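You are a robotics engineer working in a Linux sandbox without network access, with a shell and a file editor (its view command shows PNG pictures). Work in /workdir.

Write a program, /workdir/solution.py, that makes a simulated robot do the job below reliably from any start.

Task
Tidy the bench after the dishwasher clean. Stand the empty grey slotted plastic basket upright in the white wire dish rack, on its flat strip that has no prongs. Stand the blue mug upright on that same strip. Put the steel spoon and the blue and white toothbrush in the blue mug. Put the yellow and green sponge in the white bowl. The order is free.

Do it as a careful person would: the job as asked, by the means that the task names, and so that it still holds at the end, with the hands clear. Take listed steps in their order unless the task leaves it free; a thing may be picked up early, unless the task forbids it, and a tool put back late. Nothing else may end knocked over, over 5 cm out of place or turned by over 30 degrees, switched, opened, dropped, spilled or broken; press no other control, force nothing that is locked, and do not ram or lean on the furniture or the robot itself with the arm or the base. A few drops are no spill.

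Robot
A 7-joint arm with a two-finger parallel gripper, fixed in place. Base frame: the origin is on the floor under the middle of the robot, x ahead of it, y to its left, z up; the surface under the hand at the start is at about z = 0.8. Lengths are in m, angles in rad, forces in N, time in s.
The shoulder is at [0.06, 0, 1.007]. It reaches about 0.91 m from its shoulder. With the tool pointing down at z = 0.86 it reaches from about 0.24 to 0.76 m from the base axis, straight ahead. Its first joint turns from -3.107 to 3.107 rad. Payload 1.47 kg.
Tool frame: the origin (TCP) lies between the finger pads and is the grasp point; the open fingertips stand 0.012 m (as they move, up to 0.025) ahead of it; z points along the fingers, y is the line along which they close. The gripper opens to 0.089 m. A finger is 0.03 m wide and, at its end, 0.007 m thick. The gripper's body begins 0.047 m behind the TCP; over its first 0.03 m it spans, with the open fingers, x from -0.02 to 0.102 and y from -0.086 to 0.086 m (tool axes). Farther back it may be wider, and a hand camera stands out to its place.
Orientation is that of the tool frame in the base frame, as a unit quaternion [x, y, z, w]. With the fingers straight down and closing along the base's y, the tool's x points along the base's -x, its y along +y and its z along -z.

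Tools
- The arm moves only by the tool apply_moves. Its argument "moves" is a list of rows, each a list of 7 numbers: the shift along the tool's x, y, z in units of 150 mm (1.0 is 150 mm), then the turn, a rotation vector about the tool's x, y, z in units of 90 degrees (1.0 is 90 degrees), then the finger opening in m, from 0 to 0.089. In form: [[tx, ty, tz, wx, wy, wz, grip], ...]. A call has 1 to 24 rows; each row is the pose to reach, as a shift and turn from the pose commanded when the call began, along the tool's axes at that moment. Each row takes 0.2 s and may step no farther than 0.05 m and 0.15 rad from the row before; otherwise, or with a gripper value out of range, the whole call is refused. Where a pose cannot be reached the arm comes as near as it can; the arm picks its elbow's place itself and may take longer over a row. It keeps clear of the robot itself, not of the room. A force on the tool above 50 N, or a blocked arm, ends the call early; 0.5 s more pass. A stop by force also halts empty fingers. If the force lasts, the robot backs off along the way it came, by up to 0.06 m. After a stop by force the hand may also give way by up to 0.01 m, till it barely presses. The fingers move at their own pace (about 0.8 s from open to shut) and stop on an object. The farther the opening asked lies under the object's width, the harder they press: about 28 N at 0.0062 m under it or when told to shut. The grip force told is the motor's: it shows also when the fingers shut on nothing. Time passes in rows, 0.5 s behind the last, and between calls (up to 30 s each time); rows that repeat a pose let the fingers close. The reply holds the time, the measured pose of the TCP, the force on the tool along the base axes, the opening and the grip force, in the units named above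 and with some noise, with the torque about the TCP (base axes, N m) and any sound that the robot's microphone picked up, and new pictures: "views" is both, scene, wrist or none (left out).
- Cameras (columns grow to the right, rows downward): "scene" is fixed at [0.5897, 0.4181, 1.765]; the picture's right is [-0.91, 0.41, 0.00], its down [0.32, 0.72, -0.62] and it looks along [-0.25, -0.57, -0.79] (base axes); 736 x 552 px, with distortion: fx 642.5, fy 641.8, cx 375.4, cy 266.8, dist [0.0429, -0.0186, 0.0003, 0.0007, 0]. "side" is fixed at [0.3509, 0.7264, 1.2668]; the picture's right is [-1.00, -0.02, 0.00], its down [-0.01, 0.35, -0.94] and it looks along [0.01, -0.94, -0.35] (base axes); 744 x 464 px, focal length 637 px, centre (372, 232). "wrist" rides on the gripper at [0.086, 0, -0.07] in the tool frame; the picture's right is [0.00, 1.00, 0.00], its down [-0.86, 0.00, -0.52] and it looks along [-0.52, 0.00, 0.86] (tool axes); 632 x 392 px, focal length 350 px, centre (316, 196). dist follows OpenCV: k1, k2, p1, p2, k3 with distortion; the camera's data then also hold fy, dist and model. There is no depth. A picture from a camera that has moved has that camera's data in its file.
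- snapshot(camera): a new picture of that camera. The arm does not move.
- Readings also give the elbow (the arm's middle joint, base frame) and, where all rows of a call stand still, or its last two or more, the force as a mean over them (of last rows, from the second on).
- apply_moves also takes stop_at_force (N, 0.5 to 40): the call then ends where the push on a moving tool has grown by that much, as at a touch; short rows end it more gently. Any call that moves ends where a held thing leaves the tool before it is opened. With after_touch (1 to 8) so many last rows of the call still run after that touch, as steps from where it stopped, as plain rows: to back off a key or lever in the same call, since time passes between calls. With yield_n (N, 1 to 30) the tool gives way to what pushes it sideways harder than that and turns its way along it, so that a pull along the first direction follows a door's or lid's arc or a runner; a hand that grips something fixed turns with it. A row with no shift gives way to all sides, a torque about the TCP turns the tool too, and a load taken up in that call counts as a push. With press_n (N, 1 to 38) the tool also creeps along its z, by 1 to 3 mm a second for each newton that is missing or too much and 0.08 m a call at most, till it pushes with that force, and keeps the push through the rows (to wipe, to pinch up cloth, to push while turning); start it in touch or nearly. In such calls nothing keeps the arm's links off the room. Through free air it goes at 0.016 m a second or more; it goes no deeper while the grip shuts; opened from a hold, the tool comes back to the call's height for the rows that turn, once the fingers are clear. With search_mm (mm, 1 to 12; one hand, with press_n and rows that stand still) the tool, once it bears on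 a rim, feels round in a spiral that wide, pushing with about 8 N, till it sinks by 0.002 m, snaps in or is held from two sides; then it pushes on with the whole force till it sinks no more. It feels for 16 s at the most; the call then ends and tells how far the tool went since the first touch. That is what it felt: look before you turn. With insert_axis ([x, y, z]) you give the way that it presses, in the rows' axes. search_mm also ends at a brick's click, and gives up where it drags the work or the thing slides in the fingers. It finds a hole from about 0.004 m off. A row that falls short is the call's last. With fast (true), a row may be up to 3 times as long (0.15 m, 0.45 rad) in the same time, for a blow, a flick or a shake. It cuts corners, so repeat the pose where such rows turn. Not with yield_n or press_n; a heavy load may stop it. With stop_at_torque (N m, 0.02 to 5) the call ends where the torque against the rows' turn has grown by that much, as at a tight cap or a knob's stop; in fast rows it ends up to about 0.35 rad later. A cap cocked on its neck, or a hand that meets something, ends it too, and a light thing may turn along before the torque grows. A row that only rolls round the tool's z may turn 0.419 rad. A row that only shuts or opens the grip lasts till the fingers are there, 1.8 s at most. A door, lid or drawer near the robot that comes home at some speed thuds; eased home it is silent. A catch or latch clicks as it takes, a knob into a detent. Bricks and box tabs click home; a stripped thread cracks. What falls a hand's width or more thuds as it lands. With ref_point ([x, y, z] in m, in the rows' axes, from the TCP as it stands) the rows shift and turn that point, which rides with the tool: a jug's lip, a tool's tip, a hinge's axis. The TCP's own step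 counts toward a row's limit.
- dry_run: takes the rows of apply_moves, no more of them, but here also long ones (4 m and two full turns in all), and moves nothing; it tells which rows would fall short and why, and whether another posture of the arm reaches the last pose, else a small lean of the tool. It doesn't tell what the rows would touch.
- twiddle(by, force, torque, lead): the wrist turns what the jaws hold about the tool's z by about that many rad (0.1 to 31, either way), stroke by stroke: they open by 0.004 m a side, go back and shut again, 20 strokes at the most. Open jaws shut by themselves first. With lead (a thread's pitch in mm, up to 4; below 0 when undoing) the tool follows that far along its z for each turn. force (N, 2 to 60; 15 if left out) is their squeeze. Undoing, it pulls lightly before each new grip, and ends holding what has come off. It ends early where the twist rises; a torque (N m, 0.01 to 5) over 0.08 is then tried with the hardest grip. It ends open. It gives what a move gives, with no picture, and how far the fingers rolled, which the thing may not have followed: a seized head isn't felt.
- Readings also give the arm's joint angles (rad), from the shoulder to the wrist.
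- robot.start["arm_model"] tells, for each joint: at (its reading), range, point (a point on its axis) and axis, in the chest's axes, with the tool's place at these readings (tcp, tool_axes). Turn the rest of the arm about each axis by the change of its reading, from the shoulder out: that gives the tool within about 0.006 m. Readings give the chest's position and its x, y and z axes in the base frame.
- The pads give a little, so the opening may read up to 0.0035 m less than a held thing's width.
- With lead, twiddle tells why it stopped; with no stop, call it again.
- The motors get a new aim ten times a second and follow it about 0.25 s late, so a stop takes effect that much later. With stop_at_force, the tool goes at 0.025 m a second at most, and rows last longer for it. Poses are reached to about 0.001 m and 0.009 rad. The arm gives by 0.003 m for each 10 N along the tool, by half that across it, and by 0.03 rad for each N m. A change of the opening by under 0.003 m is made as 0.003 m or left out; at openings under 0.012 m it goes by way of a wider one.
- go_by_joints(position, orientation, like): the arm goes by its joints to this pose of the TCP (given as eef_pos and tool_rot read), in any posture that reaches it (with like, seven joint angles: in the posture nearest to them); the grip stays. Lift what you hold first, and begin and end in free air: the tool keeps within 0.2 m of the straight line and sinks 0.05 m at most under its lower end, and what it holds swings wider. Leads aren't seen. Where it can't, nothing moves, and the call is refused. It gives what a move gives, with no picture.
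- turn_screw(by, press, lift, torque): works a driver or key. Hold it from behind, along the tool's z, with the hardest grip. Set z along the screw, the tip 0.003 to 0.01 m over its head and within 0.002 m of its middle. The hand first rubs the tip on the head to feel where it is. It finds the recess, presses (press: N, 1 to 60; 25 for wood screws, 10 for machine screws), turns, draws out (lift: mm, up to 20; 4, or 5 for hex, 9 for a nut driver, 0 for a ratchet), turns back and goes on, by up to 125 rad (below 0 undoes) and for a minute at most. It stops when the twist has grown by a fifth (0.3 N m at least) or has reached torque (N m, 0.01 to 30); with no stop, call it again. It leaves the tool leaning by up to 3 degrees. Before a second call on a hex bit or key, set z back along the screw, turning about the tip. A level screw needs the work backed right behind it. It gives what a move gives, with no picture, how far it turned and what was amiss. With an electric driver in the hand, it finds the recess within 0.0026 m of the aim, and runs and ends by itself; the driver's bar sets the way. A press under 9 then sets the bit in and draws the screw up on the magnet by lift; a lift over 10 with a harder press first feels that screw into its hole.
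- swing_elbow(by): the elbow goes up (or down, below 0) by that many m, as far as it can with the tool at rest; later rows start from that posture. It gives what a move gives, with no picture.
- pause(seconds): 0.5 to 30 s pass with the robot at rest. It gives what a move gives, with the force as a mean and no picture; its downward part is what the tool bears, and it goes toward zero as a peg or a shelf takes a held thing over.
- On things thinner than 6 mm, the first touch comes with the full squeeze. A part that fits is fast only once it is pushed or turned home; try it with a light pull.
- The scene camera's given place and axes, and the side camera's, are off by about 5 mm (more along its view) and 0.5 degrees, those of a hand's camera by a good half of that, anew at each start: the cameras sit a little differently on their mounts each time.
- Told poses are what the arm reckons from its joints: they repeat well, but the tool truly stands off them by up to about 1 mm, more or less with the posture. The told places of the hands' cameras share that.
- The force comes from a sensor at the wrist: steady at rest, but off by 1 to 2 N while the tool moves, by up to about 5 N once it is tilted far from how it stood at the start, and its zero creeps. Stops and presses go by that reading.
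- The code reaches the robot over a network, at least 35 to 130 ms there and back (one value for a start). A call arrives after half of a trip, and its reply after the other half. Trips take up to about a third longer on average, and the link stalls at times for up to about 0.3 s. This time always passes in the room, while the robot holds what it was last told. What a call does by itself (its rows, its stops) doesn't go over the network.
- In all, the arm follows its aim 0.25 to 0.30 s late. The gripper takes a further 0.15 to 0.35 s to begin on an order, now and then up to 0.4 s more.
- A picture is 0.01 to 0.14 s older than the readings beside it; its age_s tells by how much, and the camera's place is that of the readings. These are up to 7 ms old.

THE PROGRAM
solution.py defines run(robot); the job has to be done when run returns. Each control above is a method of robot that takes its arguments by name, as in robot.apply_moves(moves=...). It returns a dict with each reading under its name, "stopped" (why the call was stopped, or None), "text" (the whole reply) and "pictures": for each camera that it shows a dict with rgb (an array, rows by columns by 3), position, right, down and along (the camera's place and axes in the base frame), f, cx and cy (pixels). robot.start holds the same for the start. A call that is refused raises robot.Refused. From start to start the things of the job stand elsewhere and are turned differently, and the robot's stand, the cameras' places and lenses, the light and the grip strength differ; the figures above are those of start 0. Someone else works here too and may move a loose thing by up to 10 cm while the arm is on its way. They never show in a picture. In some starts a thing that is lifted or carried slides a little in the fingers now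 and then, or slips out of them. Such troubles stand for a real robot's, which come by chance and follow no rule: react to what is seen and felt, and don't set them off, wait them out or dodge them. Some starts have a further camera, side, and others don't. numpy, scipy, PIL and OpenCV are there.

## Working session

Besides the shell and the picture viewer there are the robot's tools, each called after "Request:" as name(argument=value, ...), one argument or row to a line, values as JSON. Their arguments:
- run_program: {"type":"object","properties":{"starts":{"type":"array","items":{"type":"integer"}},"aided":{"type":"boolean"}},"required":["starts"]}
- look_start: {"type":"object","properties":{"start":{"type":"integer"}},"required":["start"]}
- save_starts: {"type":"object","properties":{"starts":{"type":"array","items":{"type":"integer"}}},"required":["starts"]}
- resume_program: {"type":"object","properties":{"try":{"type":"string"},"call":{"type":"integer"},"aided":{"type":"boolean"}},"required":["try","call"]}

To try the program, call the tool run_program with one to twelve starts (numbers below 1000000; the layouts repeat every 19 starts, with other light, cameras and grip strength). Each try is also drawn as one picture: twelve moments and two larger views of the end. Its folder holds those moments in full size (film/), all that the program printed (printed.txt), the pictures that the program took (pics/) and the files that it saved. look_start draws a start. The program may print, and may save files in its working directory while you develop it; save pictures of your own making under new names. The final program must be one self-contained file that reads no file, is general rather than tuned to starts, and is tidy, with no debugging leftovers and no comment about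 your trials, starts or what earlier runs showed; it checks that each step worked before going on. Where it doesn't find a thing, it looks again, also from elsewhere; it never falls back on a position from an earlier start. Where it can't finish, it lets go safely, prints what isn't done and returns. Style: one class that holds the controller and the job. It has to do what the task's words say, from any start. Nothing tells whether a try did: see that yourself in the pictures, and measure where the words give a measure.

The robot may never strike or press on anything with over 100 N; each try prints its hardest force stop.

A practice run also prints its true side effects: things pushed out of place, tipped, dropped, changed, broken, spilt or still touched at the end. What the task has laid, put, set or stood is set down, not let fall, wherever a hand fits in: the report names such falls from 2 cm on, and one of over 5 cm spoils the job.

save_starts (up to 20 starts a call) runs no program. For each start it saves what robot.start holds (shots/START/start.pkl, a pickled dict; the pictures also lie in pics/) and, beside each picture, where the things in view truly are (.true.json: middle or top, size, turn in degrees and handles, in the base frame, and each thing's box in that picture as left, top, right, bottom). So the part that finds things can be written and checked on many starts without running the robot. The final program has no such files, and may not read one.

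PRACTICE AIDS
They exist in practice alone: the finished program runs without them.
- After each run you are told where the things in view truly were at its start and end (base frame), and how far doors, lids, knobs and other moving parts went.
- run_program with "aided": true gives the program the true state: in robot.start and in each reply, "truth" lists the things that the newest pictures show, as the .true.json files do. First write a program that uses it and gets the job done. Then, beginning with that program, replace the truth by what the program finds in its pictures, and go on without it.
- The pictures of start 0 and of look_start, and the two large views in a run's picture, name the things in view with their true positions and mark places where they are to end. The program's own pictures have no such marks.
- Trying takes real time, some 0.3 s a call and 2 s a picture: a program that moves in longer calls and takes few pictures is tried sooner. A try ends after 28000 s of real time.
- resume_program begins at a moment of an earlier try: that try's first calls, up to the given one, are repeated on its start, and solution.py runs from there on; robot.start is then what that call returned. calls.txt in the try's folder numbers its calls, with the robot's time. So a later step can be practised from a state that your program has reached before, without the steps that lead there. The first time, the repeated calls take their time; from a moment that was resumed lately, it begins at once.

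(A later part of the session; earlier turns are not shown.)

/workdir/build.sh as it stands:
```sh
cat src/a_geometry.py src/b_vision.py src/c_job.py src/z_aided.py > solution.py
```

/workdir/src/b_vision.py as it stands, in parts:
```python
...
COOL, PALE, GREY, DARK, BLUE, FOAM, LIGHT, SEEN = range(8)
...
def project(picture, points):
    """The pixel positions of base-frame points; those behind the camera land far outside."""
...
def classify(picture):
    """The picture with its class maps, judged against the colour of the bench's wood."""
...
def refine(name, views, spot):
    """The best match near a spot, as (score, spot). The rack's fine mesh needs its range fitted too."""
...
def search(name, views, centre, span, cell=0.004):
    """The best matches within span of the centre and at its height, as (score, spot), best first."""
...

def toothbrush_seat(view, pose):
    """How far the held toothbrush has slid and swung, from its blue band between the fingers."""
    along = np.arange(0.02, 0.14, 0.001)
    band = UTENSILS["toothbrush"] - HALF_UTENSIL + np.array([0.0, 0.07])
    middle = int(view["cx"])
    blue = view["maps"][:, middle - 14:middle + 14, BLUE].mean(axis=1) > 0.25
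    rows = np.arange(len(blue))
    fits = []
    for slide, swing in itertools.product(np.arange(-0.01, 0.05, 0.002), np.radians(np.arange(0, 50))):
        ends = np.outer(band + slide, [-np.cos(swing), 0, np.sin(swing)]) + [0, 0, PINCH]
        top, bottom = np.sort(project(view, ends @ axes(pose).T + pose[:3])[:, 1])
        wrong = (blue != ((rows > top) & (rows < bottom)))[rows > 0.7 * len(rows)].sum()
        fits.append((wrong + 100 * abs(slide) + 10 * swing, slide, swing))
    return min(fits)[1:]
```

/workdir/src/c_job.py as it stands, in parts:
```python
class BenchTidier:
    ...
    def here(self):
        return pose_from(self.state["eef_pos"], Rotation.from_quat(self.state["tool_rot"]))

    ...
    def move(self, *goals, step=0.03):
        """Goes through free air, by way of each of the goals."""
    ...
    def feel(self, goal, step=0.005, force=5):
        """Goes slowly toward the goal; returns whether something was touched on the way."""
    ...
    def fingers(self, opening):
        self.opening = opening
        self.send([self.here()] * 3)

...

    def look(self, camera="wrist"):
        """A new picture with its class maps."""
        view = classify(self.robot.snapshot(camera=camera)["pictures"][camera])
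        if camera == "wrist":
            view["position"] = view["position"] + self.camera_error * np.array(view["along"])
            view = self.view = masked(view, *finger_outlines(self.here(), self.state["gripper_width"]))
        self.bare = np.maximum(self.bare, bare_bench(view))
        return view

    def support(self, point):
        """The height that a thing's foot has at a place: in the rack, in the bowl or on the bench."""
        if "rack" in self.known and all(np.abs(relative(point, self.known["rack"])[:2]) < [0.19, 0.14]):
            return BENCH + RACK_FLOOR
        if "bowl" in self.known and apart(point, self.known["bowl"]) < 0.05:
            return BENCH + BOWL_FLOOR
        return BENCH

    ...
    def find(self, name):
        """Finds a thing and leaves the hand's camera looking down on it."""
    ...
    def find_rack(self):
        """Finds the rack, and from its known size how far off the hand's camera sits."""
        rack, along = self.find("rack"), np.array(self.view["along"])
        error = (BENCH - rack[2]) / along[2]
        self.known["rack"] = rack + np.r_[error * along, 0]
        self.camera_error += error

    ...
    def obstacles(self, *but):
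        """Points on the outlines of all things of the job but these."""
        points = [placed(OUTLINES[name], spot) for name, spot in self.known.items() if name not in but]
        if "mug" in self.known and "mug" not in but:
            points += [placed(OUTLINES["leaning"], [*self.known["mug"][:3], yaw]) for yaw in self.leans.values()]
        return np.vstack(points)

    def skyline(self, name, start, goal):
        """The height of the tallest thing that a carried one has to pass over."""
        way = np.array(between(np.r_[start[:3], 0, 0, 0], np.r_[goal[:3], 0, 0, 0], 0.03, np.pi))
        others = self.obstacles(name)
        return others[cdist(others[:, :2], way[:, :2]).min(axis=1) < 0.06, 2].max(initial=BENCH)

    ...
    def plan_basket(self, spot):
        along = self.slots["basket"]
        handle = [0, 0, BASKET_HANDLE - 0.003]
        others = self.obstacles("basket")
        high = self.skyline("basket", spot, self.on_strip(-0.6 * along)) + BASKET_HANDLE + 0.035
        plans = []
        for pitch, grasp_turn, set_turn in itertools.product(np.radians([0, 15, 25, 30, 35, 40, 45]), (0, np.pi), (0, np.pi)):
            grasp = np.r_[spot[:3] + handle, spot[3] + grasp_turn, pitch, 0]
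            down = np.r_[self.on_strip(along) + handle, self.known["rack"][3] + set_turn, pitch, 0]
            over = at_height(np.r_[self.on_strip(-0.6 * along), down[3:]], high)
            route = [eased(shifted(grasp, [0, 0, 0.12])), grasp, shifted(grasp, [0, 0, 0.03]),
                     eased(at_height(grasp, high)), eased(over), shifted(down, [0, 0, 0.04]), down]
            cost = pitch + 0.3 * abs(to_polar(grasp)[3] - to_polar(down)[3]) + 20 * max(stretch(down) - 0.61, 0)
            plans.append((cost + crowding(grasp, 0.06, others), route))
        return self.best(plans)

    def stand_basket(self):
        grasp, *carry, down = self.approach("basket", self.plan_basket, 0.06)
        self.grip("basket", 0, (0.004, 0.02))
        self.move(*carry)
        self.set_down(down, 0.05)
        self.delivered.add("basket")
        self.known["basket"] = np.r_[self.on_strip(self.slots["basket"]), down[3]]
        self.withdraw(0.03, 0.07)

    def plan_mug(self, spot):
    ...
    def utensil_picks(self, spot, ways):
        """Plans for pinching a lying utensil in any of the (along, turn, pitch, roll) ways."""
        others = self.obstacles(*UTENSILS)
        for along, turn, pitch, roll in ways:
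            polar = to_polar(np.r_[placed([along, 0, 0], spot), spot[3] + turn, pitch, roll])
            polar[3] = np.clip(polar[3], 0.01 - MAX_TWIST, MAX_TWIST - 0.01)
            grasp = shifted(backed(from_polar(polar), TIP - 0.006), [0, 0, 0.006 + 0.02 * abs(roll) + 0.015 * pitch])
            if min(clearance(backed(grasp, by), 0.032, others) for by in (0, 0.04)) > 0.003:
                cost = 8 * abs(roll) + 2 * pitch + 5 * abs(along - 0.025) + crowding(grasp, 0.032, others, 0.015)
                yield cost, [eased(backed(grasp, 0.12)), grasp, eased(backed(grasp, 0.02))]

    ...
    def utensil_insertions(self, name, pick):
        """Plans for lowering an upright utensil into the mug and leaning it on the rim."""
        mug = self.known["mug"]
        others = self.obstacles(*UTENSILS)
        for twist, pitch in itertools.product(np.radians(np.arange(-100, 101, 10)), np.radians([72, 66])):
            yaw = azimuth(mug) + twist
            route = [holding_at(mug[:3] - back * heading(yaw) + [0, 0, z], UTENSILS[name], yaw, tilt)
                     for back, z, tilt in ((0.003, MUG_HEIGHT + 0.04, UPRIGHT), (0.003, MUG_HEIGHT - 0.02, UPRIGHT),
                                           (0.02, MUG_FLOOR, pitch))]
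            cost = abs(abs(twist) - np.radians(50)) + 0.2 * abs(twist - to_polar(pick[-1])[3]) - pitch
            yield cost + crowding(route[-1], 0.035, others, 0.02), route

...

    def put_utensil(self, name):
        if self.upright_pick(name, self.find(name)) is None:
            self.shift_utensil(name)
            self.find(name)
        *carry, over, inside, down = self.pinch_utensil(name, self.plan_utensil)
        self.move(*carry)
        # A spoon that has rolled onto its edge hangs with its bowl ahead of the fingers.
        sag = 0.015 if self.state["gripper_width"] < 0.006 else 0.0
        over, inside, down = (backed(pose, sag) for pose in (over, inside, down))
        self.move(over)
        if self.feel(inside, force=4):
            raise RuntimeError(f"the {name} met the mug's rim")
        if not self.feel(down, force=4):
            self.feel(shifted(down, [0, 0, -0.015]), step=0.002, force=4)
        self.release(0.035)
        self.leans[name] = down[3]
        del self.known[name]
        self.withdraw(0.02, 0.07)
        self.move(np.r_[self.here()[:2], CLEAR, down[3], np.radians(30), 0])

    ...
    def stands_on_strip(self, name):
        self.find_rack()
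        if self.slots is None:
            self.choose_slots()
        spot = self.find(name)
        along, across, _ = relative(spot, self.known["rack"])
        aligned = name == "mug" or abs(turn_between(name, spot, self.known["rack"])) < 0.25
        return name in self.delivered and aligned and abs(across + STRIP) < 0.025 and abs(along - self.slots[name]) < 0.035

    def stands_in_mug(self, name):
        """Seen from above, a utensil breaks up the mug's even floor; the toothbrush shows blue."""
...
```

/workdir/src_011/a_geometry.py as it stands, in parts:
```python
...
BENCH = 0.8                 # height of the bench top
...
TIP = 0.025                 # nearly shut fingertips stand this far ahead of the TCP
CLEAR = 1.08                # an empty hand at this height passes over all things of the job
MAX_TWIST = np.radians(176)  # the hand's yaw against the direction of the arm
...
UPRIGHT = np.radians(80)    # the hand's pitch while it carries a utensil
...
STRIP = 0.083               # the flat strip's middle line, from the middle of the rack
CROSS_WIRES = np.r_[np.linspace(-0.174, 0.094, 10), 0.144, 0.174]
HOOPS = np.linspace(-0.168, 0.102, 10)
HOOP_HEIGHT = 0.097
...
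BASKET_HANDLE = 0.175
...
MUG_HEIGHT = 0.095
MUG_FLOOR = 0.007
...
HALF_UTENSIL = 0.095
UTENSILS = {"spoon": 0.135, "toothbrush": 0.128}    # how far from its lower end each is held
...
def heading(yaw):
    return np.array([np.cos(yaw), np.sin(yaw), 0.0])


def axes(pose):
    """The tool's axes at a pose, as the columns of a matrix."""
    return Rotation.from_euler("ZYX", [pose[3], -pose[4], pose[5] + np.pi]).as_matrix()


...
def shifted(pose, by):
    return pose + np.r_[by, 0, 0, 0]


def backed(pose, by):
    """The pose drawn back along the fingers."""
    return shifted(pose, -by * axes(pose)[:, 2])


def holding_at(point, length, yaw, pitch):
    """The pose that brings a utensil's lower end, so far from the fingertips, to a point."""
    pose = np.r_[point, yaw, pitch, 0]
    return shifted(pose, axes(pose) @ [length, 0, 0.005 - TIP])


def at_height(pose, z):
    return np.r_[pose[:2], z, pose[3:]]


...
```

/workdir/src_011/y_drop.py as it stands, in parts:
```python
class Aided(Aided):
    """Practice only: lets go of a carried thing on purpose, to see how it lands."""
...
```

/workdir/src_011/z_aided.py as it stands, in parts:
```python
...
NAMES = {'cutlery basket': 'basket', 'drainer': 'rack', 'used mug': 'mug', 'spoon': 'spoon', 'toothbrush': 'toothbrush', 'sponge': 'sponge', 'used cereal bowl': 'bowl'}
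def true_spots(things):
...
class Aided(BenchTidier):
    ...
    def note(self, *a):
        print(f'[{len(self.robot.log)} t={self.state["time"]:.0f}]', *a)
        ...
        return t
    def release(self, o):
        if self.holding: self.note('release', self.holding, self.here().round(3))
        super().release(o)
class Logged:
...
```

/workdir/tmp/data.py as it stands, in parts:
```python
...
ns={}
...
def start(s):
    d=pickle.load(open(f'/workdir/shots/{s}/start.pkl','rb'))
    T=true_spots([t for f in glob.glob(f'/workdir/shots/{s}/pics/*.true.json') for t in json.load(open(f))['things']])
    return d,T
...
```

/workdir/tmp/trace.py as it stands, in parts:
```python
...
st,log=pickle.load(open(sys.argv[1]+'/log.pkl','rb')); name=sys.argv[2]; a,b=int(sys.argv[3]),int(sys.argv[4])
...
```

View /workdir/tmp/a.jpg

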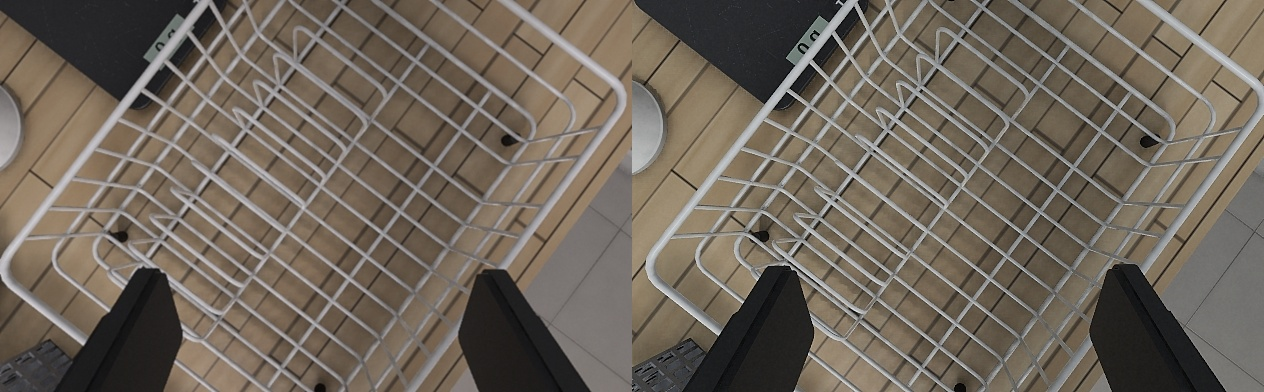

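```bash
cd /workdir && python3 - <<'E'
def rep(a,b):
    global s
    assert s.count(a)==1,a
    s=s.replace(a,b)
p='src/a_geometry.py'; s=open(p).read()
rep('''CLEAR = 1.08 ''','''PINCH = 0.019               # a utensil taken off the bench lies this far ahead of the TCP
CLEAR = 1.08 ''')
rep('''def holding_at(point, length, yaw, pitch):
    """The pose that brings a utensil's lower end, so far from the fingertips, to a point."""
    pose = np.r_[point, yaw, pitch, 0]
    return shifted(pose, axes(pose) @ [length, 0, 0.005 - TIP])
''','''def lower_end(length, swing=0.0):
    """The tool-frame place of a utensil's end, so far from the pinch and swung about it."""
    return np.array([-length * np.cos(swing), 0, PINCH + length * np.sin(swing)])


def holding_at(point, end, yaw, pitch):
    """The pose that brings a tool-frame place to a point."""
    pose = np.r_[point, yaw, pitch, 0]
    return shifted(pose, -axes(pose) @ end)


def reseated(pose, length, slide, swing):
    """The pose changed so as to make up for a utensil's slide and swing in the fingers."""
    point = pose[:3] + axes(pose) @ lower_end(length)
    return holding_at(point, lower_end(length + slide, swing), pose[3], pose[4] - swing)
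''')
rep("HOOPS = np","WIRE_PITCH = 0.03\nHOOPS = np")
open(p,'w').write(s)

p='src/b_vision.py'; s=open(p).read()
s=s[:s.index('def toothbrush_seat')]+'''def toothbrush_seat(view, pose):
    """How far the held toothbrush has slid and swung, from its blue band between the fingers."""
    middle = int(view["cx"])
    rows = np.arange(int(1.4 * view["cy"]), len(view["maps"]))
    blue = (view["maps"][rows, middle - 20:middle + 20, BLUE] > 0.5).sum(axis=1) >= 8
    band = UTENSILS["toothbrush"] - HALF_UTENSIL + np.array([0, 0.07])
    fits = []
    for slide, swing in itertools.product(np.arange(-0.01, 0.04, 0.002), np.arange(0.05, 0.8, 0.02)):
        ends = np.array([lower_end(length + slide, swing) for length in band])
        top, bottom = np.sort(project(view, ends @ axes(pose).T + pose[:3])[:, 1])
        wrong = (blue != ((rows > top) & (rows < bottom))).sum()
        fits.append((wrong + 100 * abs(slide) + 10 * swing, slide, swing))
    return min(fits)[1:]
'''
open(p,'w').write(s)

p='src/c_job.py'; s=open(p).read()
rep('''    def look(self, camera="wrist"):
        """A new picture with its class maps."""
        view = classify(self.robot.snapshot(camera=camera)["pictures"][camera])
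        if camera == "wrist":
            view["position"] = view["position"] + self.camera_error * np.array(view["along"])
            view = self.view''','''    def picture(self, camera):
        """A new picture with its class maps."""
        view = classify(self.robot.snapshot(camera=camera)["pictures"][camera])
        if camera == "wrist":
            view["position"] = view["position"] + self.camera_error * np.array(view["along"])
        return view

    def look(self, camera="wrist"):
        """A new view of the bench, without the fingers."""
        view = self.picture(camera)
        if camera == "wrist":
            view = self.view''')
rep('''        rack, along = self.find("rack"), np.array(self.view["along"])
''','''        rack, along = self.find("rack"), np.array(self.view["along"])
        rivals = [rack + np.r_[wires * WIRE_PITCH * heading(rack[3]), 0] for wires in (-1, 0, 1)]
        _, rack = max((refine("rack", [self.view], spot) for spot in rivals), key=lambda entry: entry[0])
''')
rep('''        if "mug" in self.known and "mug" not in but:
''','''        if "mug" in self.known:
''')
rep("[0, 0, z], UTENSILS[name], yaw, tilt)","[0, 0, z], lower_end(UTENSILS[name]), yaw, tilt)")
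rep('''        # A spoon that has rolled onto its edge hangs with its bowl ahead of the fingers.
        sag = 0.015 if self.state["gripper_width"] < 0.006 else 0.0
        over, inside, down = (backed(pose, sag) for pose in (over, inside, down))
''','''        seat = self.seat(name)
        over, inside, down = (reseated(pose, UTENSILS[name], *seat) for pose in (over, inside, down))
''')
rep('''    def put_utensil(self, name):''','''    def seat(self, name):
        """How far the held utensil has slid and swung in the fingers."""
        if name == "toothbrush":
            return toothbrush_seat(self.picture("wrist"), self.here())
        # A spoon that has rolled onto its edge hangs with its bowl ahead of the fingers.
        return 0.0, 0.11 if self.state["gripper_width"] < 0.006 else 0.0

    def put_utensil(self, name):''')
rep('''        return name in self.delivered and aligned and abs(across + STRIP) < 0.025 and abs(along - self.slots[name]) < 0.035
''','''        other = "basket" if name == "mug" else "mug"
        leaves_room = other in self.delivered or abs(along - self.slots[other]) > 0.155
        on_strip = abs(across + STRIP) < 0.035 and abs(along) < 0.18
        return name in self.delivered and on_strip and aligned and leaves_room
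''')
rep('''        high = self.skyline("basket", spot, self.on_strip(-0.6 * along)) + BASKET_HANDLE + 0.035
''','''        # It enters the rack over the near half of the strip, unless it stands in it already.
        entry = self.on_strip(along if self.support(spot) > BENCH else -0.6 * along)
        high = self.skyline("basket", spot, entry) + BASKET_HANDLE + 0.035
''')
rep("over = at_height(np.r_[self.on_strip(-0.6 * along), down[3:]], high)","over = np.r_[entry[:2], high, down[3:]]")
rep(".max(initial=BENCH)",".max(initial=start[2])")
open(p,'w').write(s)

p='src/z_aided.py'; s=open(p).read()
rep('''    def release(self, o):''','''    def seat(self, name):
        r = super().seat(name)
        last = next(x[2] for x in self.robot.log[::-1] if x[2].get('truth'))
        t = [t for t in last['truth'] if NAMES.get(t['name']) == name]
        self.note('seat', name, f'{r[0]*1000:.0f}mm {np.degrees(r[1]):.0f}deg', 'true', t and ((np.array(t[0]['centre']) - self.here()[:3]) @ axes(self.here()), t[0]['tilt']), self.state['gripper_width'])
        return r
    def release(self, o):''')
open(p,'w').write(s)
E
sh build.sh; python3 - <<'E'
import sys; sys.path.insert(0,'tmp')
from data import *
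for d in ['013_start58','014_start37','018_start53','016_start54']:
    st,r=pickle.load(open(f'runs/{d}/held.pkl','rb'))
    v=ns['classify'](r['pictures']['wrist']); pose=ns['pose_from'](st['eef_pos'],Rotation.from_quat(st['tool_rot']))
    s,w=ns['toothbrush_seat'](v,pose); print(d,round(s,3),np.degrees(w).round())
E
grep -v feel runs/012_start57/debug.txt | cut -c1-130 | sed -n '7,16p'; python3 tmp/trace.py runs/012_start57 basket 14 22 | cut -c1-170
```

```text
013_start58 0.008 25.0
014_start37 0.01 21.0
018_start53 0.002 3.0
016_start54 0.038 3.0
[5 t=16] match rack 0.13 0.90 [ 0.489 -0.599  0.809  4.717] err 29mm 0deg z=1.10
[8 t=22] match basket 0.13 0.91 [ 0.525 -0.204  0.8    3.063] err 4mm 0deg z=1.10
[11 t=24] match basket 0.13 0.94 [ 0.525 -0.202  0.8    3.063] err 4mm 0deg z=1.09
[13 t=29] match basket 0.13 0.78 [ 0.524 -0.199  0.8    3.058] err 5mm 0deg z=1.02
[15 t=34] grip basket 0.0096 27.9
[19 t=45] release basket [ 0.406 -0.639  0.996 -1.564  0.439  0.001]
[25 t=54] match rack 0.13 0.90 [ 0.489 -0.57   0.801  4.717] err 1mm 0deg z=1.10
[28 t=58] match basket 0.13 0.82 [ 0.4   -0.643  0.824  1.583] err 5mm 1deg z=1.10
[31 t=60] match rack 0.13 0.90 [ 0.488 -0.57   0.799  4.715] err 2mm 0deg z=1.10
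[36 t=71] match mug 0.13 1.03 [0.338 0.128 0.8   5.299] err 1mm -1deg z=1.10
14 apply 11 t=32.0 [ 0.525 -0.201  0.972 -0.076  0.436] w=0.0601 f=0 [ 0.529 -0.202  0.891] yaw -95.0 tilt 0 in tool [-0.031  0.001  0.075]  
15 apply 3 t=34.2 [ 0.525 -0.202  0.972 -0.076  0.436] w=0.0096 f=28 [ 0.529 -0.203  0.891] yaw -94.0 tilt 0 in tool [-0.031  0.001  0.075]  
16 apply 24 t=39.7 [ 0.406 -0.607  1.084 -1.583  0.494] w=0.0096 f=28 [ 0.408 -0.616  1.004] yaw -180.0 tilt 4 in tool [-0.03   0.001  0.075]  
17 apply 2 t=40.9 [ 0.407 -0.639  1.036 -1.571  0.436] w=0.0096 f=28 [ 0.405 -0.643  0.955] yaw 180.0 tilt 0 in tool [-0.031  0.002  0.075]  
18 apply 7 t=42.9 [ 0.406 -0.639  1.004 -1.563  0.436] w=0.0096 f=28 [ 0.405 -0.643  0.923] yaw -180.0 tilt 0 in tool [-0.031  0.001  0.075]  
19 apply 11 t=45.2 [ 0.406 -0.639  0.996 -1.564  0.439] w=0.0096 f=28 [ 0.405 -0.644  0.915] yaw -180.0 tilt 0 in tool [-0.03   0.002  0.075] stopped in row 9: the force 
20 apply 3 t=47.0 [ 0.406 -0.639  0.996 -1.564  0.439] w=0.0496 f=0 [ 0.405 -0.643  0.915] yaw -180.0 tilt 0 in tool [-0.031  0.001  0.075]  
21 apply 7 t=49.0 [ 0.406 -0.61   1.089 -1.651  0.659] w=0.0496 f=0 [ 0.405 -0.643  0.915] yaw -180.0 tilt 0 in tool [-0.08   0.023  0.156]  
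22 apply 3 t=50.8 [ 0.406 -0.61   1.089 -1.651  0.659] w=0.0887 f=0 [ 0.405 -0.643  0.915] yaw -180.0 tilt 0 in tool [-0.08   0.023  0.156]  
```

```bash
cd /workdir && python3 - <<'E'
def rep(a,b):
    global s
    assert s.count(a)==1,a
    s=s.replace(a,b)
p='src/c_job.py'; s=open(p).read()
rep('''        self.move(*carry)
        seat = self.seat(name)
        over, inside, down = (reseated(pose, UTENSILS[name], *seat) for pose in (over, inside, down))
''','''        self.move(*carry)
        seat = self.seat(name)
        self.lower_utensil(name, *(reseated(pose, UTENSILS[name], *seat) for pose in (over, inside, down)))

    def lower_utensil(self, name, over, inside, down):
''')
open(p,'w').write(s)
E
sh build.sh; cat >> solution.py <<'E'

def run(robot):
    sys.stdout = open('debug.txt', 'w', buffering=1)
    np.set_printoptions(precision=3, suppress=True)
    robot = Logged(robot)
    st = dict(robot.start); st['pictures'] = robot.snapshot(camera='scene')['pictures']
    st['arm_model'] = pickle.load(open('/workdir/shots/0/start.pkl', 'rb'))['arm_model'] if 'arm_model' not in st else st['arm_model']
    robot.start = st
    j = Aided(robot)
    j.known = {k: v for k, v in true_spots(robot.log[-1][2]['truth']).items() if k in ('mug', 'rack', 'basket')}
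    name = 'toothbrush'; j.opening = 0; j.holding = name
    here = j.here(); mug = j.known['mug']; yaw = here[3]
    poses = [holding_at(mug[:3] - back * heading(yaw) + [0, 0, z], lower_end(UTENSILS[name]), yaw, tilt)
             for back, z, tilt in ((0.003, MUG_HEIGHT + 0.04, UPRIGHT), (0.003, MUG_HEIGHT - 0.02, UPRIGHT), (0.02, MUG_FLOOR, np.radians(72)))]
    seat = j.seat(name)
    j.lower_utensil(name, *(reseated(p, UTENSILS[name], *seat) for p in poses))
    print(j.stands_in_mug(name))
    pickle.dump((robot.start, robot.log), open('log.pkl', 'wb'))
E
```

```text
(no output)
```

Request:
resume_program(
  try="012_start58",
  call=130,
  aided=true,
)

```text
start 58: the program crashed; ended at 256 s after 6 calls; force stops 0; side effects: none; picture: runs/019_start58/film.png
truly, at the start (base frame, m): cutlery basket middle [0.588, 0.302, 0.891], turned -50.0 degrees; drainer top [0.761, -0.045, 0.824], turned -45.0 degrees; used mug middle [0.22, 0.321, 0.847], turned -85.0 degrees; spoon middle [0.52, 0.144, 0.809], turned 41.0 degrees; toothbrush middle [0.386, 0.184, 0.808], turned -44.0 degrees; sponge middle [0.535, 0.523, 0.816]; used cereal bowl middle [0.726, 0.466, 0.834], turned -45.0 degrees
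truly, at the end (base frame, m): cutlery basket middle [0.792, -0.078, 0.915], turned -135.0 degrees; drainer top [0.761, -0.045, 0.824], turned -45.0 degrees; used mug middle [0.676, 0.052, 0.871], turned -18.0 degrees; spoon middle [0.674, 0.034, 0.907], turned 114.0 degrees; toothbrush middle [0.68, 0.056, 0.917], turned -45.0 degrees; sponge middle [0.721, 0.462, 0.842]; used cereal bowl middle [0.726, 0.466, 0.834], turned -44.0 degrees; dish rack middle [0.82, 0.014, 0.863], turned -45.0 degrees; kitchen scale tare button middle [1.039, 0.112, 0.819], slid to -0.0 (shut 0.0, open 0.002); right bench drawer middle [0.886, -0.122, 0.674], slid to 0.0 (shut 0.0, open 0.42)
truly, parts that move: kitchen scale tare button slides from 0 (shut) to 2 (open) mm: -0 at the start, -0 to -0 on the way, -0 at the end; right bench drawer slides from 0 (shut) to 420 (open) mm: 0 at the start, 0 to 0 on the way, 0 at the end
Traceback (most recent call last):
  File "solution.py", line 1195, in run
    j.lower_utensil(name, *(reseated(p, UTENSILS[name], *seat) for p in poses))
    ~~~~~~~~~~~~~~~^^^^^^^^^^^^^^^^^^^^^^^^^^^^^^^^^^^^^^^^^^^^^^^^^^^^^^^^^^^^
  File "solution.py", line 1019, in lower_utensil
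    del self.known[name]
        ~~~~~~~~~~^^^^^^
KeyError: 'toothbrush'
```

Request:
resume_program(
  try="012_start37",
  call=212,
  aided=true,
)

```text
start 37: the program crashed; ended at 398 s after 6 calls; force stops 0; side effects: none; picture: runs/020_start37/film.png
truly, at the start (base frame, m): cutlery basket middle [0.529, -0.252, 0.891], turned -95.0 degrees; drainer top [0.407, -0.62, 0.824], turned -90.0 degrees; used mug middle [0.352, 0.038, 0.847], turned 55.0 degrees; spoon middle [0.369, -0.316, 0.809], turned -4.0 degrees; toothbrush middle [0.288, -0.123, 0.808], turned 14.0 degrees; sponge middle [0.581, -0.067, 0.816]; used cereal bowl middle [0.72, -0.26, 0.834], turned -90.0 degrees; dish rack middle [0.49, -0.62, 0.863], turned -90.0 degrees
truly, at the end (base frame, m): cutlery basket middle [0.407, -0.662, 0.915], turned -180.0 degrees; used mug middle [0.408, -0.487, 0.871], turned -47.0 degrees; spoon middle [0.422, -0.487, 0.908], turned 153.0 degrees; toothbrush middle [0.417, -0.465, 0.914], turned -8.0 degrees; sponge middle [0.718, -0.259, 0.841]; used cereal bowl middle [0.72, -0.26, 0.834], turned -90.0 degrees; dish rack middle [0.49, -0.62, 0.863], turned -90.0 degrees; kitchen scale tare button middle [0.714, -0.705, 0.819], slid to -0.0 (shut 0.0, open 0.002); right bench drawer middle [0.44, -0.763, 0.674], slid to 0.0 (shut 0.0, open 0.42)
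truly, parts that move: kitchen scale tare button slides from 0 (shut) to 2 (open) mm: -0 at the start, -0 to -0 on the way, -0 at the end; right bench drawer slides from 0 (shut) to 420 (open) mm: 0 at the start, 0 to 0 on the way, 0 at the end
Traceback (most recent call last):
  File "solution.py", line 1195, in run
    j.lower_utensil(name, *(reseated(p, UTENSILS[name], *seat) for p in poses))
    ~~~~~~~~~~~~~~~^^^^^^^^^^^^^^^^^^^^^^^^^^^^^^^^^^^^^^^^^^^^^^^^^^^^^^^^^^^^
  File "solution.py", line 1019, in lower_utensil
    del self.known[name]
        ~~~~~~~~~~^^^^^^
KeyError: 'toothbrush'
```

Request:
resume_program(
  try="011_start54",
  call=153,
  aided=true,
)

```text
start 54: the program crashed; ended at 300 s after 7 calls; force stops 0; side effects: none; picture: runs/021_start54/film.png
truly, at the start (base frame, m): cutlery basket middle [0.529, -0.202, 0.891], turned -95.0 degrees; drainer top [0.407, -0.57, 0.824], turned -90.0 degrees; used mug middle [0.368, -0.001, 0.847], turned -108.0 degrees; spoon middle [0.369, -0.266, 0.809], turned -4.0 degrees; toothbrush middle [0.259, -0.094, 0.808], turned -108.0 degrees; sponge middle [0.741, 0.001, 0.816]; used cereal bowl middle [0.72, -0.21, 0.834], turned -90.0 degrees
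truly, at the end (base frame, m): cutlery basket middle [0.404, -0.615, 0.915], turned 180.0 degrees; drainer top [0.407, -0.57, 0.824], turned -90.0 degrees; used mug middle [0.413, -0.445, 0.871], turned -65.0 degrees; spoon middle [0.394, -0.453, 0.907], turned 71.0 degrees; toothbrush middle [0.42, -0.448, 0.915], turned -85.0 degrees; sponge middle [0.72, -0.21, 0.84]; used cereal bowl middle [0.72, -0.21, 0.834], turned -90.0 degrees; dish rack middle [0.49, -0.57, 0.863], turned -90.0 degrees; kitchen scale tare button middle [0.714, -0.655, 0.819], slid to -0.0 (shut 0.0, open 0.002)
truly, parts that move: kitchen scale tare button slides from 0 (shut) to 2 (open) mm: -0 at the start, -0 to -0 on the way, -0 at the end
Traceback (most recent call last):
  File "solution.py", line 1195, in run
    j.lower_utensil(name, *(reseated(p, UTENSILS[name], *seat) for p in poses))
    ~~~~~~~~~~~~~~~^^^^^^^^^^^^^^^^^^^^^^^^^^^^^^^^^^^^^^^^^^^^^^^^^^^^^^^^^^^^
  File "solution.py", line 1019, in lower_utensil
    del self.known[name]
        ~~~~~~~~~~^^^^^^
KeyError: 'toothbrush'
```

```bash
cd /workdir && sed -i 's/        del self.known\[name\]/        self.known.pop(name, None)/' src/c_job.py && sh build.sh && cat runs/019_start58/debug.txt runs/020_start37/debug.txt runs/021_start54/debug.txt | cut -c1-150; ls runs/019_start58/film | tail -4; python3 - <<'E'
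import cv2,numpy as np
ims=[cv2.imread(f'runs/{d}/film.png') for d in ('019_start58','020_start37','021_start54')]
print([i.shape for i in ims])
cv2.imwrite('tmp/a.jpg',np.hstack([i[-400:,53:586] for i in ims]))
E
```

```text
[2 t=248] seat toothbrush 4mm 23deg true (array([-0.032,  0.   ,  0.033]), 104) 0.008
[4 t=253] feel toothbrush False [ 0. -0.  0.] [0.0, 0.4, -0.8] 0.008
[5 t=254] feel toothbrush True [-0.001  0.001  0.051] [-0.1, 0.5, -0.9] 0.008
[5 t=254] release toothbrush [ 0.661  0.054  1.02  -0.832  0.941  0.006]
[2 t=388] seat toothbrush 10mm 21deg true (array([-0.036, -0.   ,  0.031]), 103) 0.0089
[4 t=393] feel toothbrush False [ 0.  0. -0.] [1.1, -0.9, -0.5] 0.0089
[5 t=397] feel toothbrush True [-0.     0.001  0.004] [0.8, -0.7, 0.2] 0.0089
[5 t=397] release toothbrush [ 0.402 -0.473  0.978 -0.09   0.888  0.003]
[2 t=289] seat toothbrush 38mm 3deg true (array([-0.067,  0.   ,  0.02 ]), 77) 0.01
[4 t=293] feel toothbrush False [ 0. -0.  0.] [0.2, 0.3, 0.2] 0.01
[5 t=297] feel toothbrush False [ 0. -0. -0.] [0.4, 0.0, 0.3] 0.01
[6 t=299] feel toothbrush True [ 0.    -0.001  0.01 ] [0.3, 0.0, 0.0] 0.01
[6 t=299] release toothbrush [ 0.402 -0.442  0.991 -1.795  1.21   0.022]
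08_248s.png
09_256s.png
10_256s.png
11_256s.png
[(1000, 1280, 3), (1000, 1280, 3), (1000, 1280, 3)]
```

View /workdir/tmp/a.jpg

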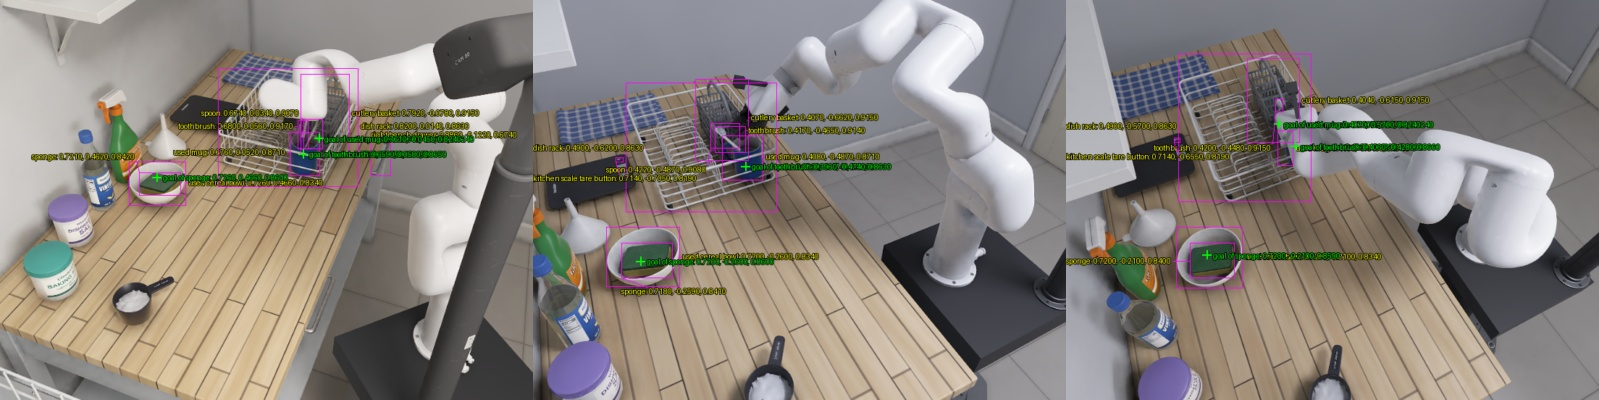

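```bash
cd /workdir && cut -c1-260 runs/019_start58/calls.txt | tail -6; python3 - <<'E'
import glob,re,numpy as np
res={}
for d in sorted(glob.glob('runs/0[01][01278]_*')):
    try: L=open(d+'/debug.txt').read().split('\n')
    except: continue
    for i,l in enumerate(L):
        m=re.search(r'release (\w+)',l)
        if m and 'feel' in L[i-1] and 'TROUBLE' not in L[i-1]:
            f=re.search(r'feel \w+ (\w+) \[(.*?)\]',L[i-1]); z=float(f[2].split()[2])
            two='feel' in L[i-2] and 'feel' in L[i-3]
            if m[1] in('spoon','toothbrush'): z-= .015 if two else 0
            res.setdefault(m[1],[]).append((round(z*1000),f[1][0],d[5:]))
for k,v in res.items():
    v.sort(); print(k,len(v),'untouched',sum(t=='F' for _,t,_ in v),[a for a,_,_ in v][::max(1,len(v)//14)],v[-4:])
E
```

```text
131 248.0 s snapshot
132 248.2 s snapshot
133 249.5 s apply_moves
134 252.6 s apply_moves
135 254.4 s apply_moves
136 256.3 s apply_moves
basket 55 untouched 0 [10, 11, 11, 11, 11, 11, 12, 12, 12, 12, 12, 12, 12, 12, 14, 15, 16, 18, 29] [(18, 'T', '008_start27'), (18, 'T', '011_start40'), (20, 'T', '008_start16'), (29, 'T', '012_start65')]
mug 62 untouched 0 [3, 8, 12, 12, 12, 12, 13, 13, 13, 13, 13, 13, 14, 16, 19, 23] [(21, 'T', '012_start37'), (21, 'T', '012_start60'), (23, 'T', '008_start20'), (28, 'T', '008_start20')]
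sponge 55 untouched 55 [0, 0, 0, 0, 1, 1, 1, 1, 1, 1, 1, 1, 1, 1, 1, 1, 1, 2, 2] [(2, 'F', '010_start40'), (2, 'F', '011_start51'), (2, 'F', '011_start55'), (2, 'F', '012_start65')]
spoon 55 untouched 1 [-13, -11, -11, -10, -10, -10, -9, -9, -9, -8, -8, -8, -7, -6, -5, -4, -2, -2, 33] [(-2, 'T', '012_start62'), (0, 'T', '012_start52'), (8, 'T', '011_start56'), (33, 'T', '007_start10')]
toothbrush 58 untouched 3 [-14, -12, -9, -8, -6, -4, -4, -3, -2, 2, 4, 8, 16, 49, 56] [(53, 'T', '008_start20'), (53, 'T', '008_start26'), (56, 'T', '008_start22'), (57, 'T', '008_start25')]
```

```bash
cd /workdir && cat > tmp/early.py <<'E'
import sys; sys.path.insert(0,'tmp')
from data import *
import re
np.set_printoptions(precision=0,suppress=True,linewidth=220)
rows=[]
for d in sorted(glob.glob(sys.argv[1])):
    try: L=open(d+'/debug.txt').read().split('\n'); st,log=pickle.load(open(d+'/log.pkl','rb'))
    except Exception: continue
    for i,l in enumerate(L):
        m=re.search(r'\[(\d+) t=\d+\] release toothbrush',l)
        if m and 'feel' in L[i-1]:
            c=int(m[1]); r=log[c-1][2]; r0=log[c-2][2]
            def get(r,n): return [t for t in r['truth'] if ns['NAMES'].get(t['name'])==n][0]
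            try:
                mug=true_spots(r['truth'])['mug']; pose=ns['pose_from'](r['eef_pos'],Rotation.from_quat(r['tool_rot']))
                fr=np.r_[mug[:3],pose[3]]; rel=lambda p:ns['relative'](np.array(p),fr)*1000
                fin=next(x[2] for x in log[c+2:] if x[2].get('truth'))
                drop=(get(r,'toothbrush')['centre'][2]-get(fin,'toothbrush')['centre'][2])*1000
                end=pose[:3]+ns['axes'](pose)@[-.128,0,.017]
                s=get(r,'spoon')
                rows.append((drop,f"{d[5:]} drop {drop:.0f} end {rel(end)} spoon {rel(get(r0,'spoon')['centre'])}>{rel(s['centre'])} tilt {s['tilt']} yaw {(s['yaw']-np.degrees(pose[3])+180)%360-180:.0f} {(r['stopped'] or '')[15:75]}"))
            except IndexError: pass
rows.sort()
for _,r in rows[::6]+rows[-11:]: print(r)
E
python3 tmp/early.py 'runs/0[01][01278]_*'
```

```text
007_start18 drop 0 end [-22.  -2.  -2.] spoon [28. -1. 83.]>[26. -7. 83.] tilt 56 yaw 169 8: the force on the tool changed by as much as was asked; th
012_start59 drop 0 end [-21.  -3.  -1.] spoon [ 24. -14.  84.]>[ 24. -14.  84.] tilt 63 yaw 151 8: the force on the tool changed by as much as was asked; th
011_start51 drop 1 end [-23.   0.  -2.] spoon [ 21. -17.  84.]>[ 21. -17.  85.] tilt 64 yaw 145 8: the force on the tool changed by as much as was asked; th
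010_start42 drop 2 end [-19.   2.   5.] spoon [27. -1. 83.]>[28. -2. 83.] tilt 55 yaw 174 5: the force on the tool changed by as much as was asked; th
011_start40 drop 3 end [-22.   1.   4.] spoon [28.  0. 83.]>[ 25. -10.  83.] tilt 57 yaw 165 5: the force on the tool changed by as much as was asked; th
010_start45 drop 5 end [-21.   1.   0.] spoon [26. -9. 83.]>[ 20. -18.  84.] tilt 57 yaw 151 7: the force on the tool changed by as much as was asked; th
007_start10 drop 9 end [-25.   4.   6.] spoon [20. 20. 84.]>[20. 21. 84.] tilt 58 yaw -150 5: the force on the tool changed by as much as was asked; th
011_start52 drop 11 end [-18.   5.  12.] spoon [29. -3. 83.]>[ 26. -10.  83.] tilt 58 yaw 155 14: the force on the tool changed by as much as was asked; t
012_start65 drop 17 end [-19.  -3.  21.] spoon [27. -8. 82.]>[27. -7. 83.] tilt 56 yaw 169 15: the force on the tool changed by as much as was asked; t
008_start22 drop 58 end [-8.  2. 62.] spoon [27. -1. 83.]>[27. -2. 83.] tilt 55 yaw 175 5: the force on the tool changed by as much as was asked; th
012_start37 drop 17 end [-2. -1. 10.] spoon [ 44. -11.  82.]>[ 26. -10.  83.] tilt 55 yaw 161 14: the force on the tool changed by as much as was asked; t
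012_start65 drop 17 end [-19.  -3.  21.] spoon [27. -8. 82.]>[27. -7. 83.] tilt 56 yaw 169 15: the force on the tool changed by as much as was asked; t
007_start15 drop 18 end [-23.   4.  18.] spoon [27.  7. 83.]>[27.  7. 83.] tilt 55 yaw -174 14: the force on the tool changed by as much as was asked; t
011_start49 drop 54 end [-6.  1. 57.] spoon [28. -1. 83.]>[28. -3. 83.] tilt 55 yaw 173 6: the force on the tool changed by as much as was asked; th
007_start17 drop 56 end [-6. -1. 55.] spoon [28. -1. 83.]>[27. -5. 83.] tilt 55 yaw 176 7: the force on the tool changed by as much as was asked; th
008_start13 drop 56 end [-9. -1. 53.] spoon [28. -2. 83.]>[28. -2. 83.] tilt 56 yaw 165 7: the force on the tool changed by as much as was asked; th
008_start20 drop 58 end [-5. -2. 59.] spoon [28. -2. 83.]>[28. -3. 83.] tilt 55 yaw 169 6: the force on the tool changed by as much as was asked; th
008_start22 drop 58 end [-8.  2. 62.] spoon [27. -1. 83.]>[27. -2. 83.] tilt 55 yaw 175 5: the force on the tool changed by as much as was asked; th
008_start28 drop 59 end [-10.  -2.  51.] spoon [26. -9. 83.]>[26. -9. 83.] tilt 55 yaw 155 7: the force on the tool changed by as much as was asked; th
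008_start25 drop 60 end [-5.  1. 63.] spoon [28. -1. 83.]>[28. -1. 83.] tilt 55 yaw 175 5: the force on the tool changed by as much as was asked; th
008_start26 drop 60 end [-6. -1. 59.] spoon [27. -1. 82.]>[27. -3. 82.] tilt 55 yaw 174 6: the force on the tool changed by as much as was asked; th
```

```bash
cd /workdir && python3 - <<'E'
def rep(a,b):
    global s
    assert s.count(a)==1,a
    s=s.replace(a,b)
p='src/c_job.py'; s=open(p).read()
rep('''        others = self.obstacles(*UTENSILS)
        for twist, pitch in itertools.product(np.radians(np.arange(-100, 101, 10))''','''        others = self.obstacles(*UTENSILS)
        entry = 0.012 if self.leans else 0.003      # a second utensil goes in behind the first
        for twist, pitch in itertools.product(np.radians(np.arange(-100, 101, 10))''')
rep("(0.003, MUG_HEIGHT - 0.02, UPRIGHT)","(entry, MUG_HEIGHT - 0.02, UPRIGHT)")
rep('''        if not self.feel(down, force=4):
            self.feel(shifted(down, [0, 0, -0.015]), step=0.002, force=4)
''','''        touched = self.feel(down, force=4)
        for aside in (0.012, -0.012):
            if self.here()[2] > down[2] + 0.022:
                goal = shifted(down, aside * axes(down)[:, 1])
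                self.feel(at_height(goal, self.here()[2] + 0.012), force=4)
                touched = self.feel(goal, force=4)
        if not touched:
            self.feel(shifted(self.here(), [0, 0, -0.015]), step=0.002, force=4)
''')
open(p,'w').write(s)
E
sh build.sh; grep -n "def lower_utensil" -A 22 src/c_job.py
```

```text
558:    def lower_utensil(self, name, over, inside, down):
559-        self.move(over)
560-        if self.feel(inside, force=4):
561-            raise RuntimeError(f"the {name} met the mug's rim")
562-        touched = self.feel(down, force=4)
563-        for aside in (0.012, -0.012):
564-            if self.here()[2] > down[2] + 0.022:
565-                goal = shifted(down, aside * axes(down)[:, 1])
566-                self.feel(at_height(goal, self.here()[2] + 0.012), force=4)
567-                touched = self.feel(goal, force=4)
568-        if not touched:
569-            self.feel(shifted(self.here(), [0, 0, -0.015]), step=0.002, force=4)
570-        self.release(0.035)
571-        self.leans[name] = down[3]
572-        self.known.pop(name, None)
573-        self.withdraw(0.02, 0.07)
574-        self.move(np.r_[self.here()[:2], CLEAR, down[3], np.radians(30), 0])
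575-
576-    def plan_sponge(self, spot):
577-        bowl = self.known["bowl"]
578-        others = self.obstacles("sponge")
579-        high = self.skyline("sponge", spot, bowl) + 0.09
580-        plans = []
```

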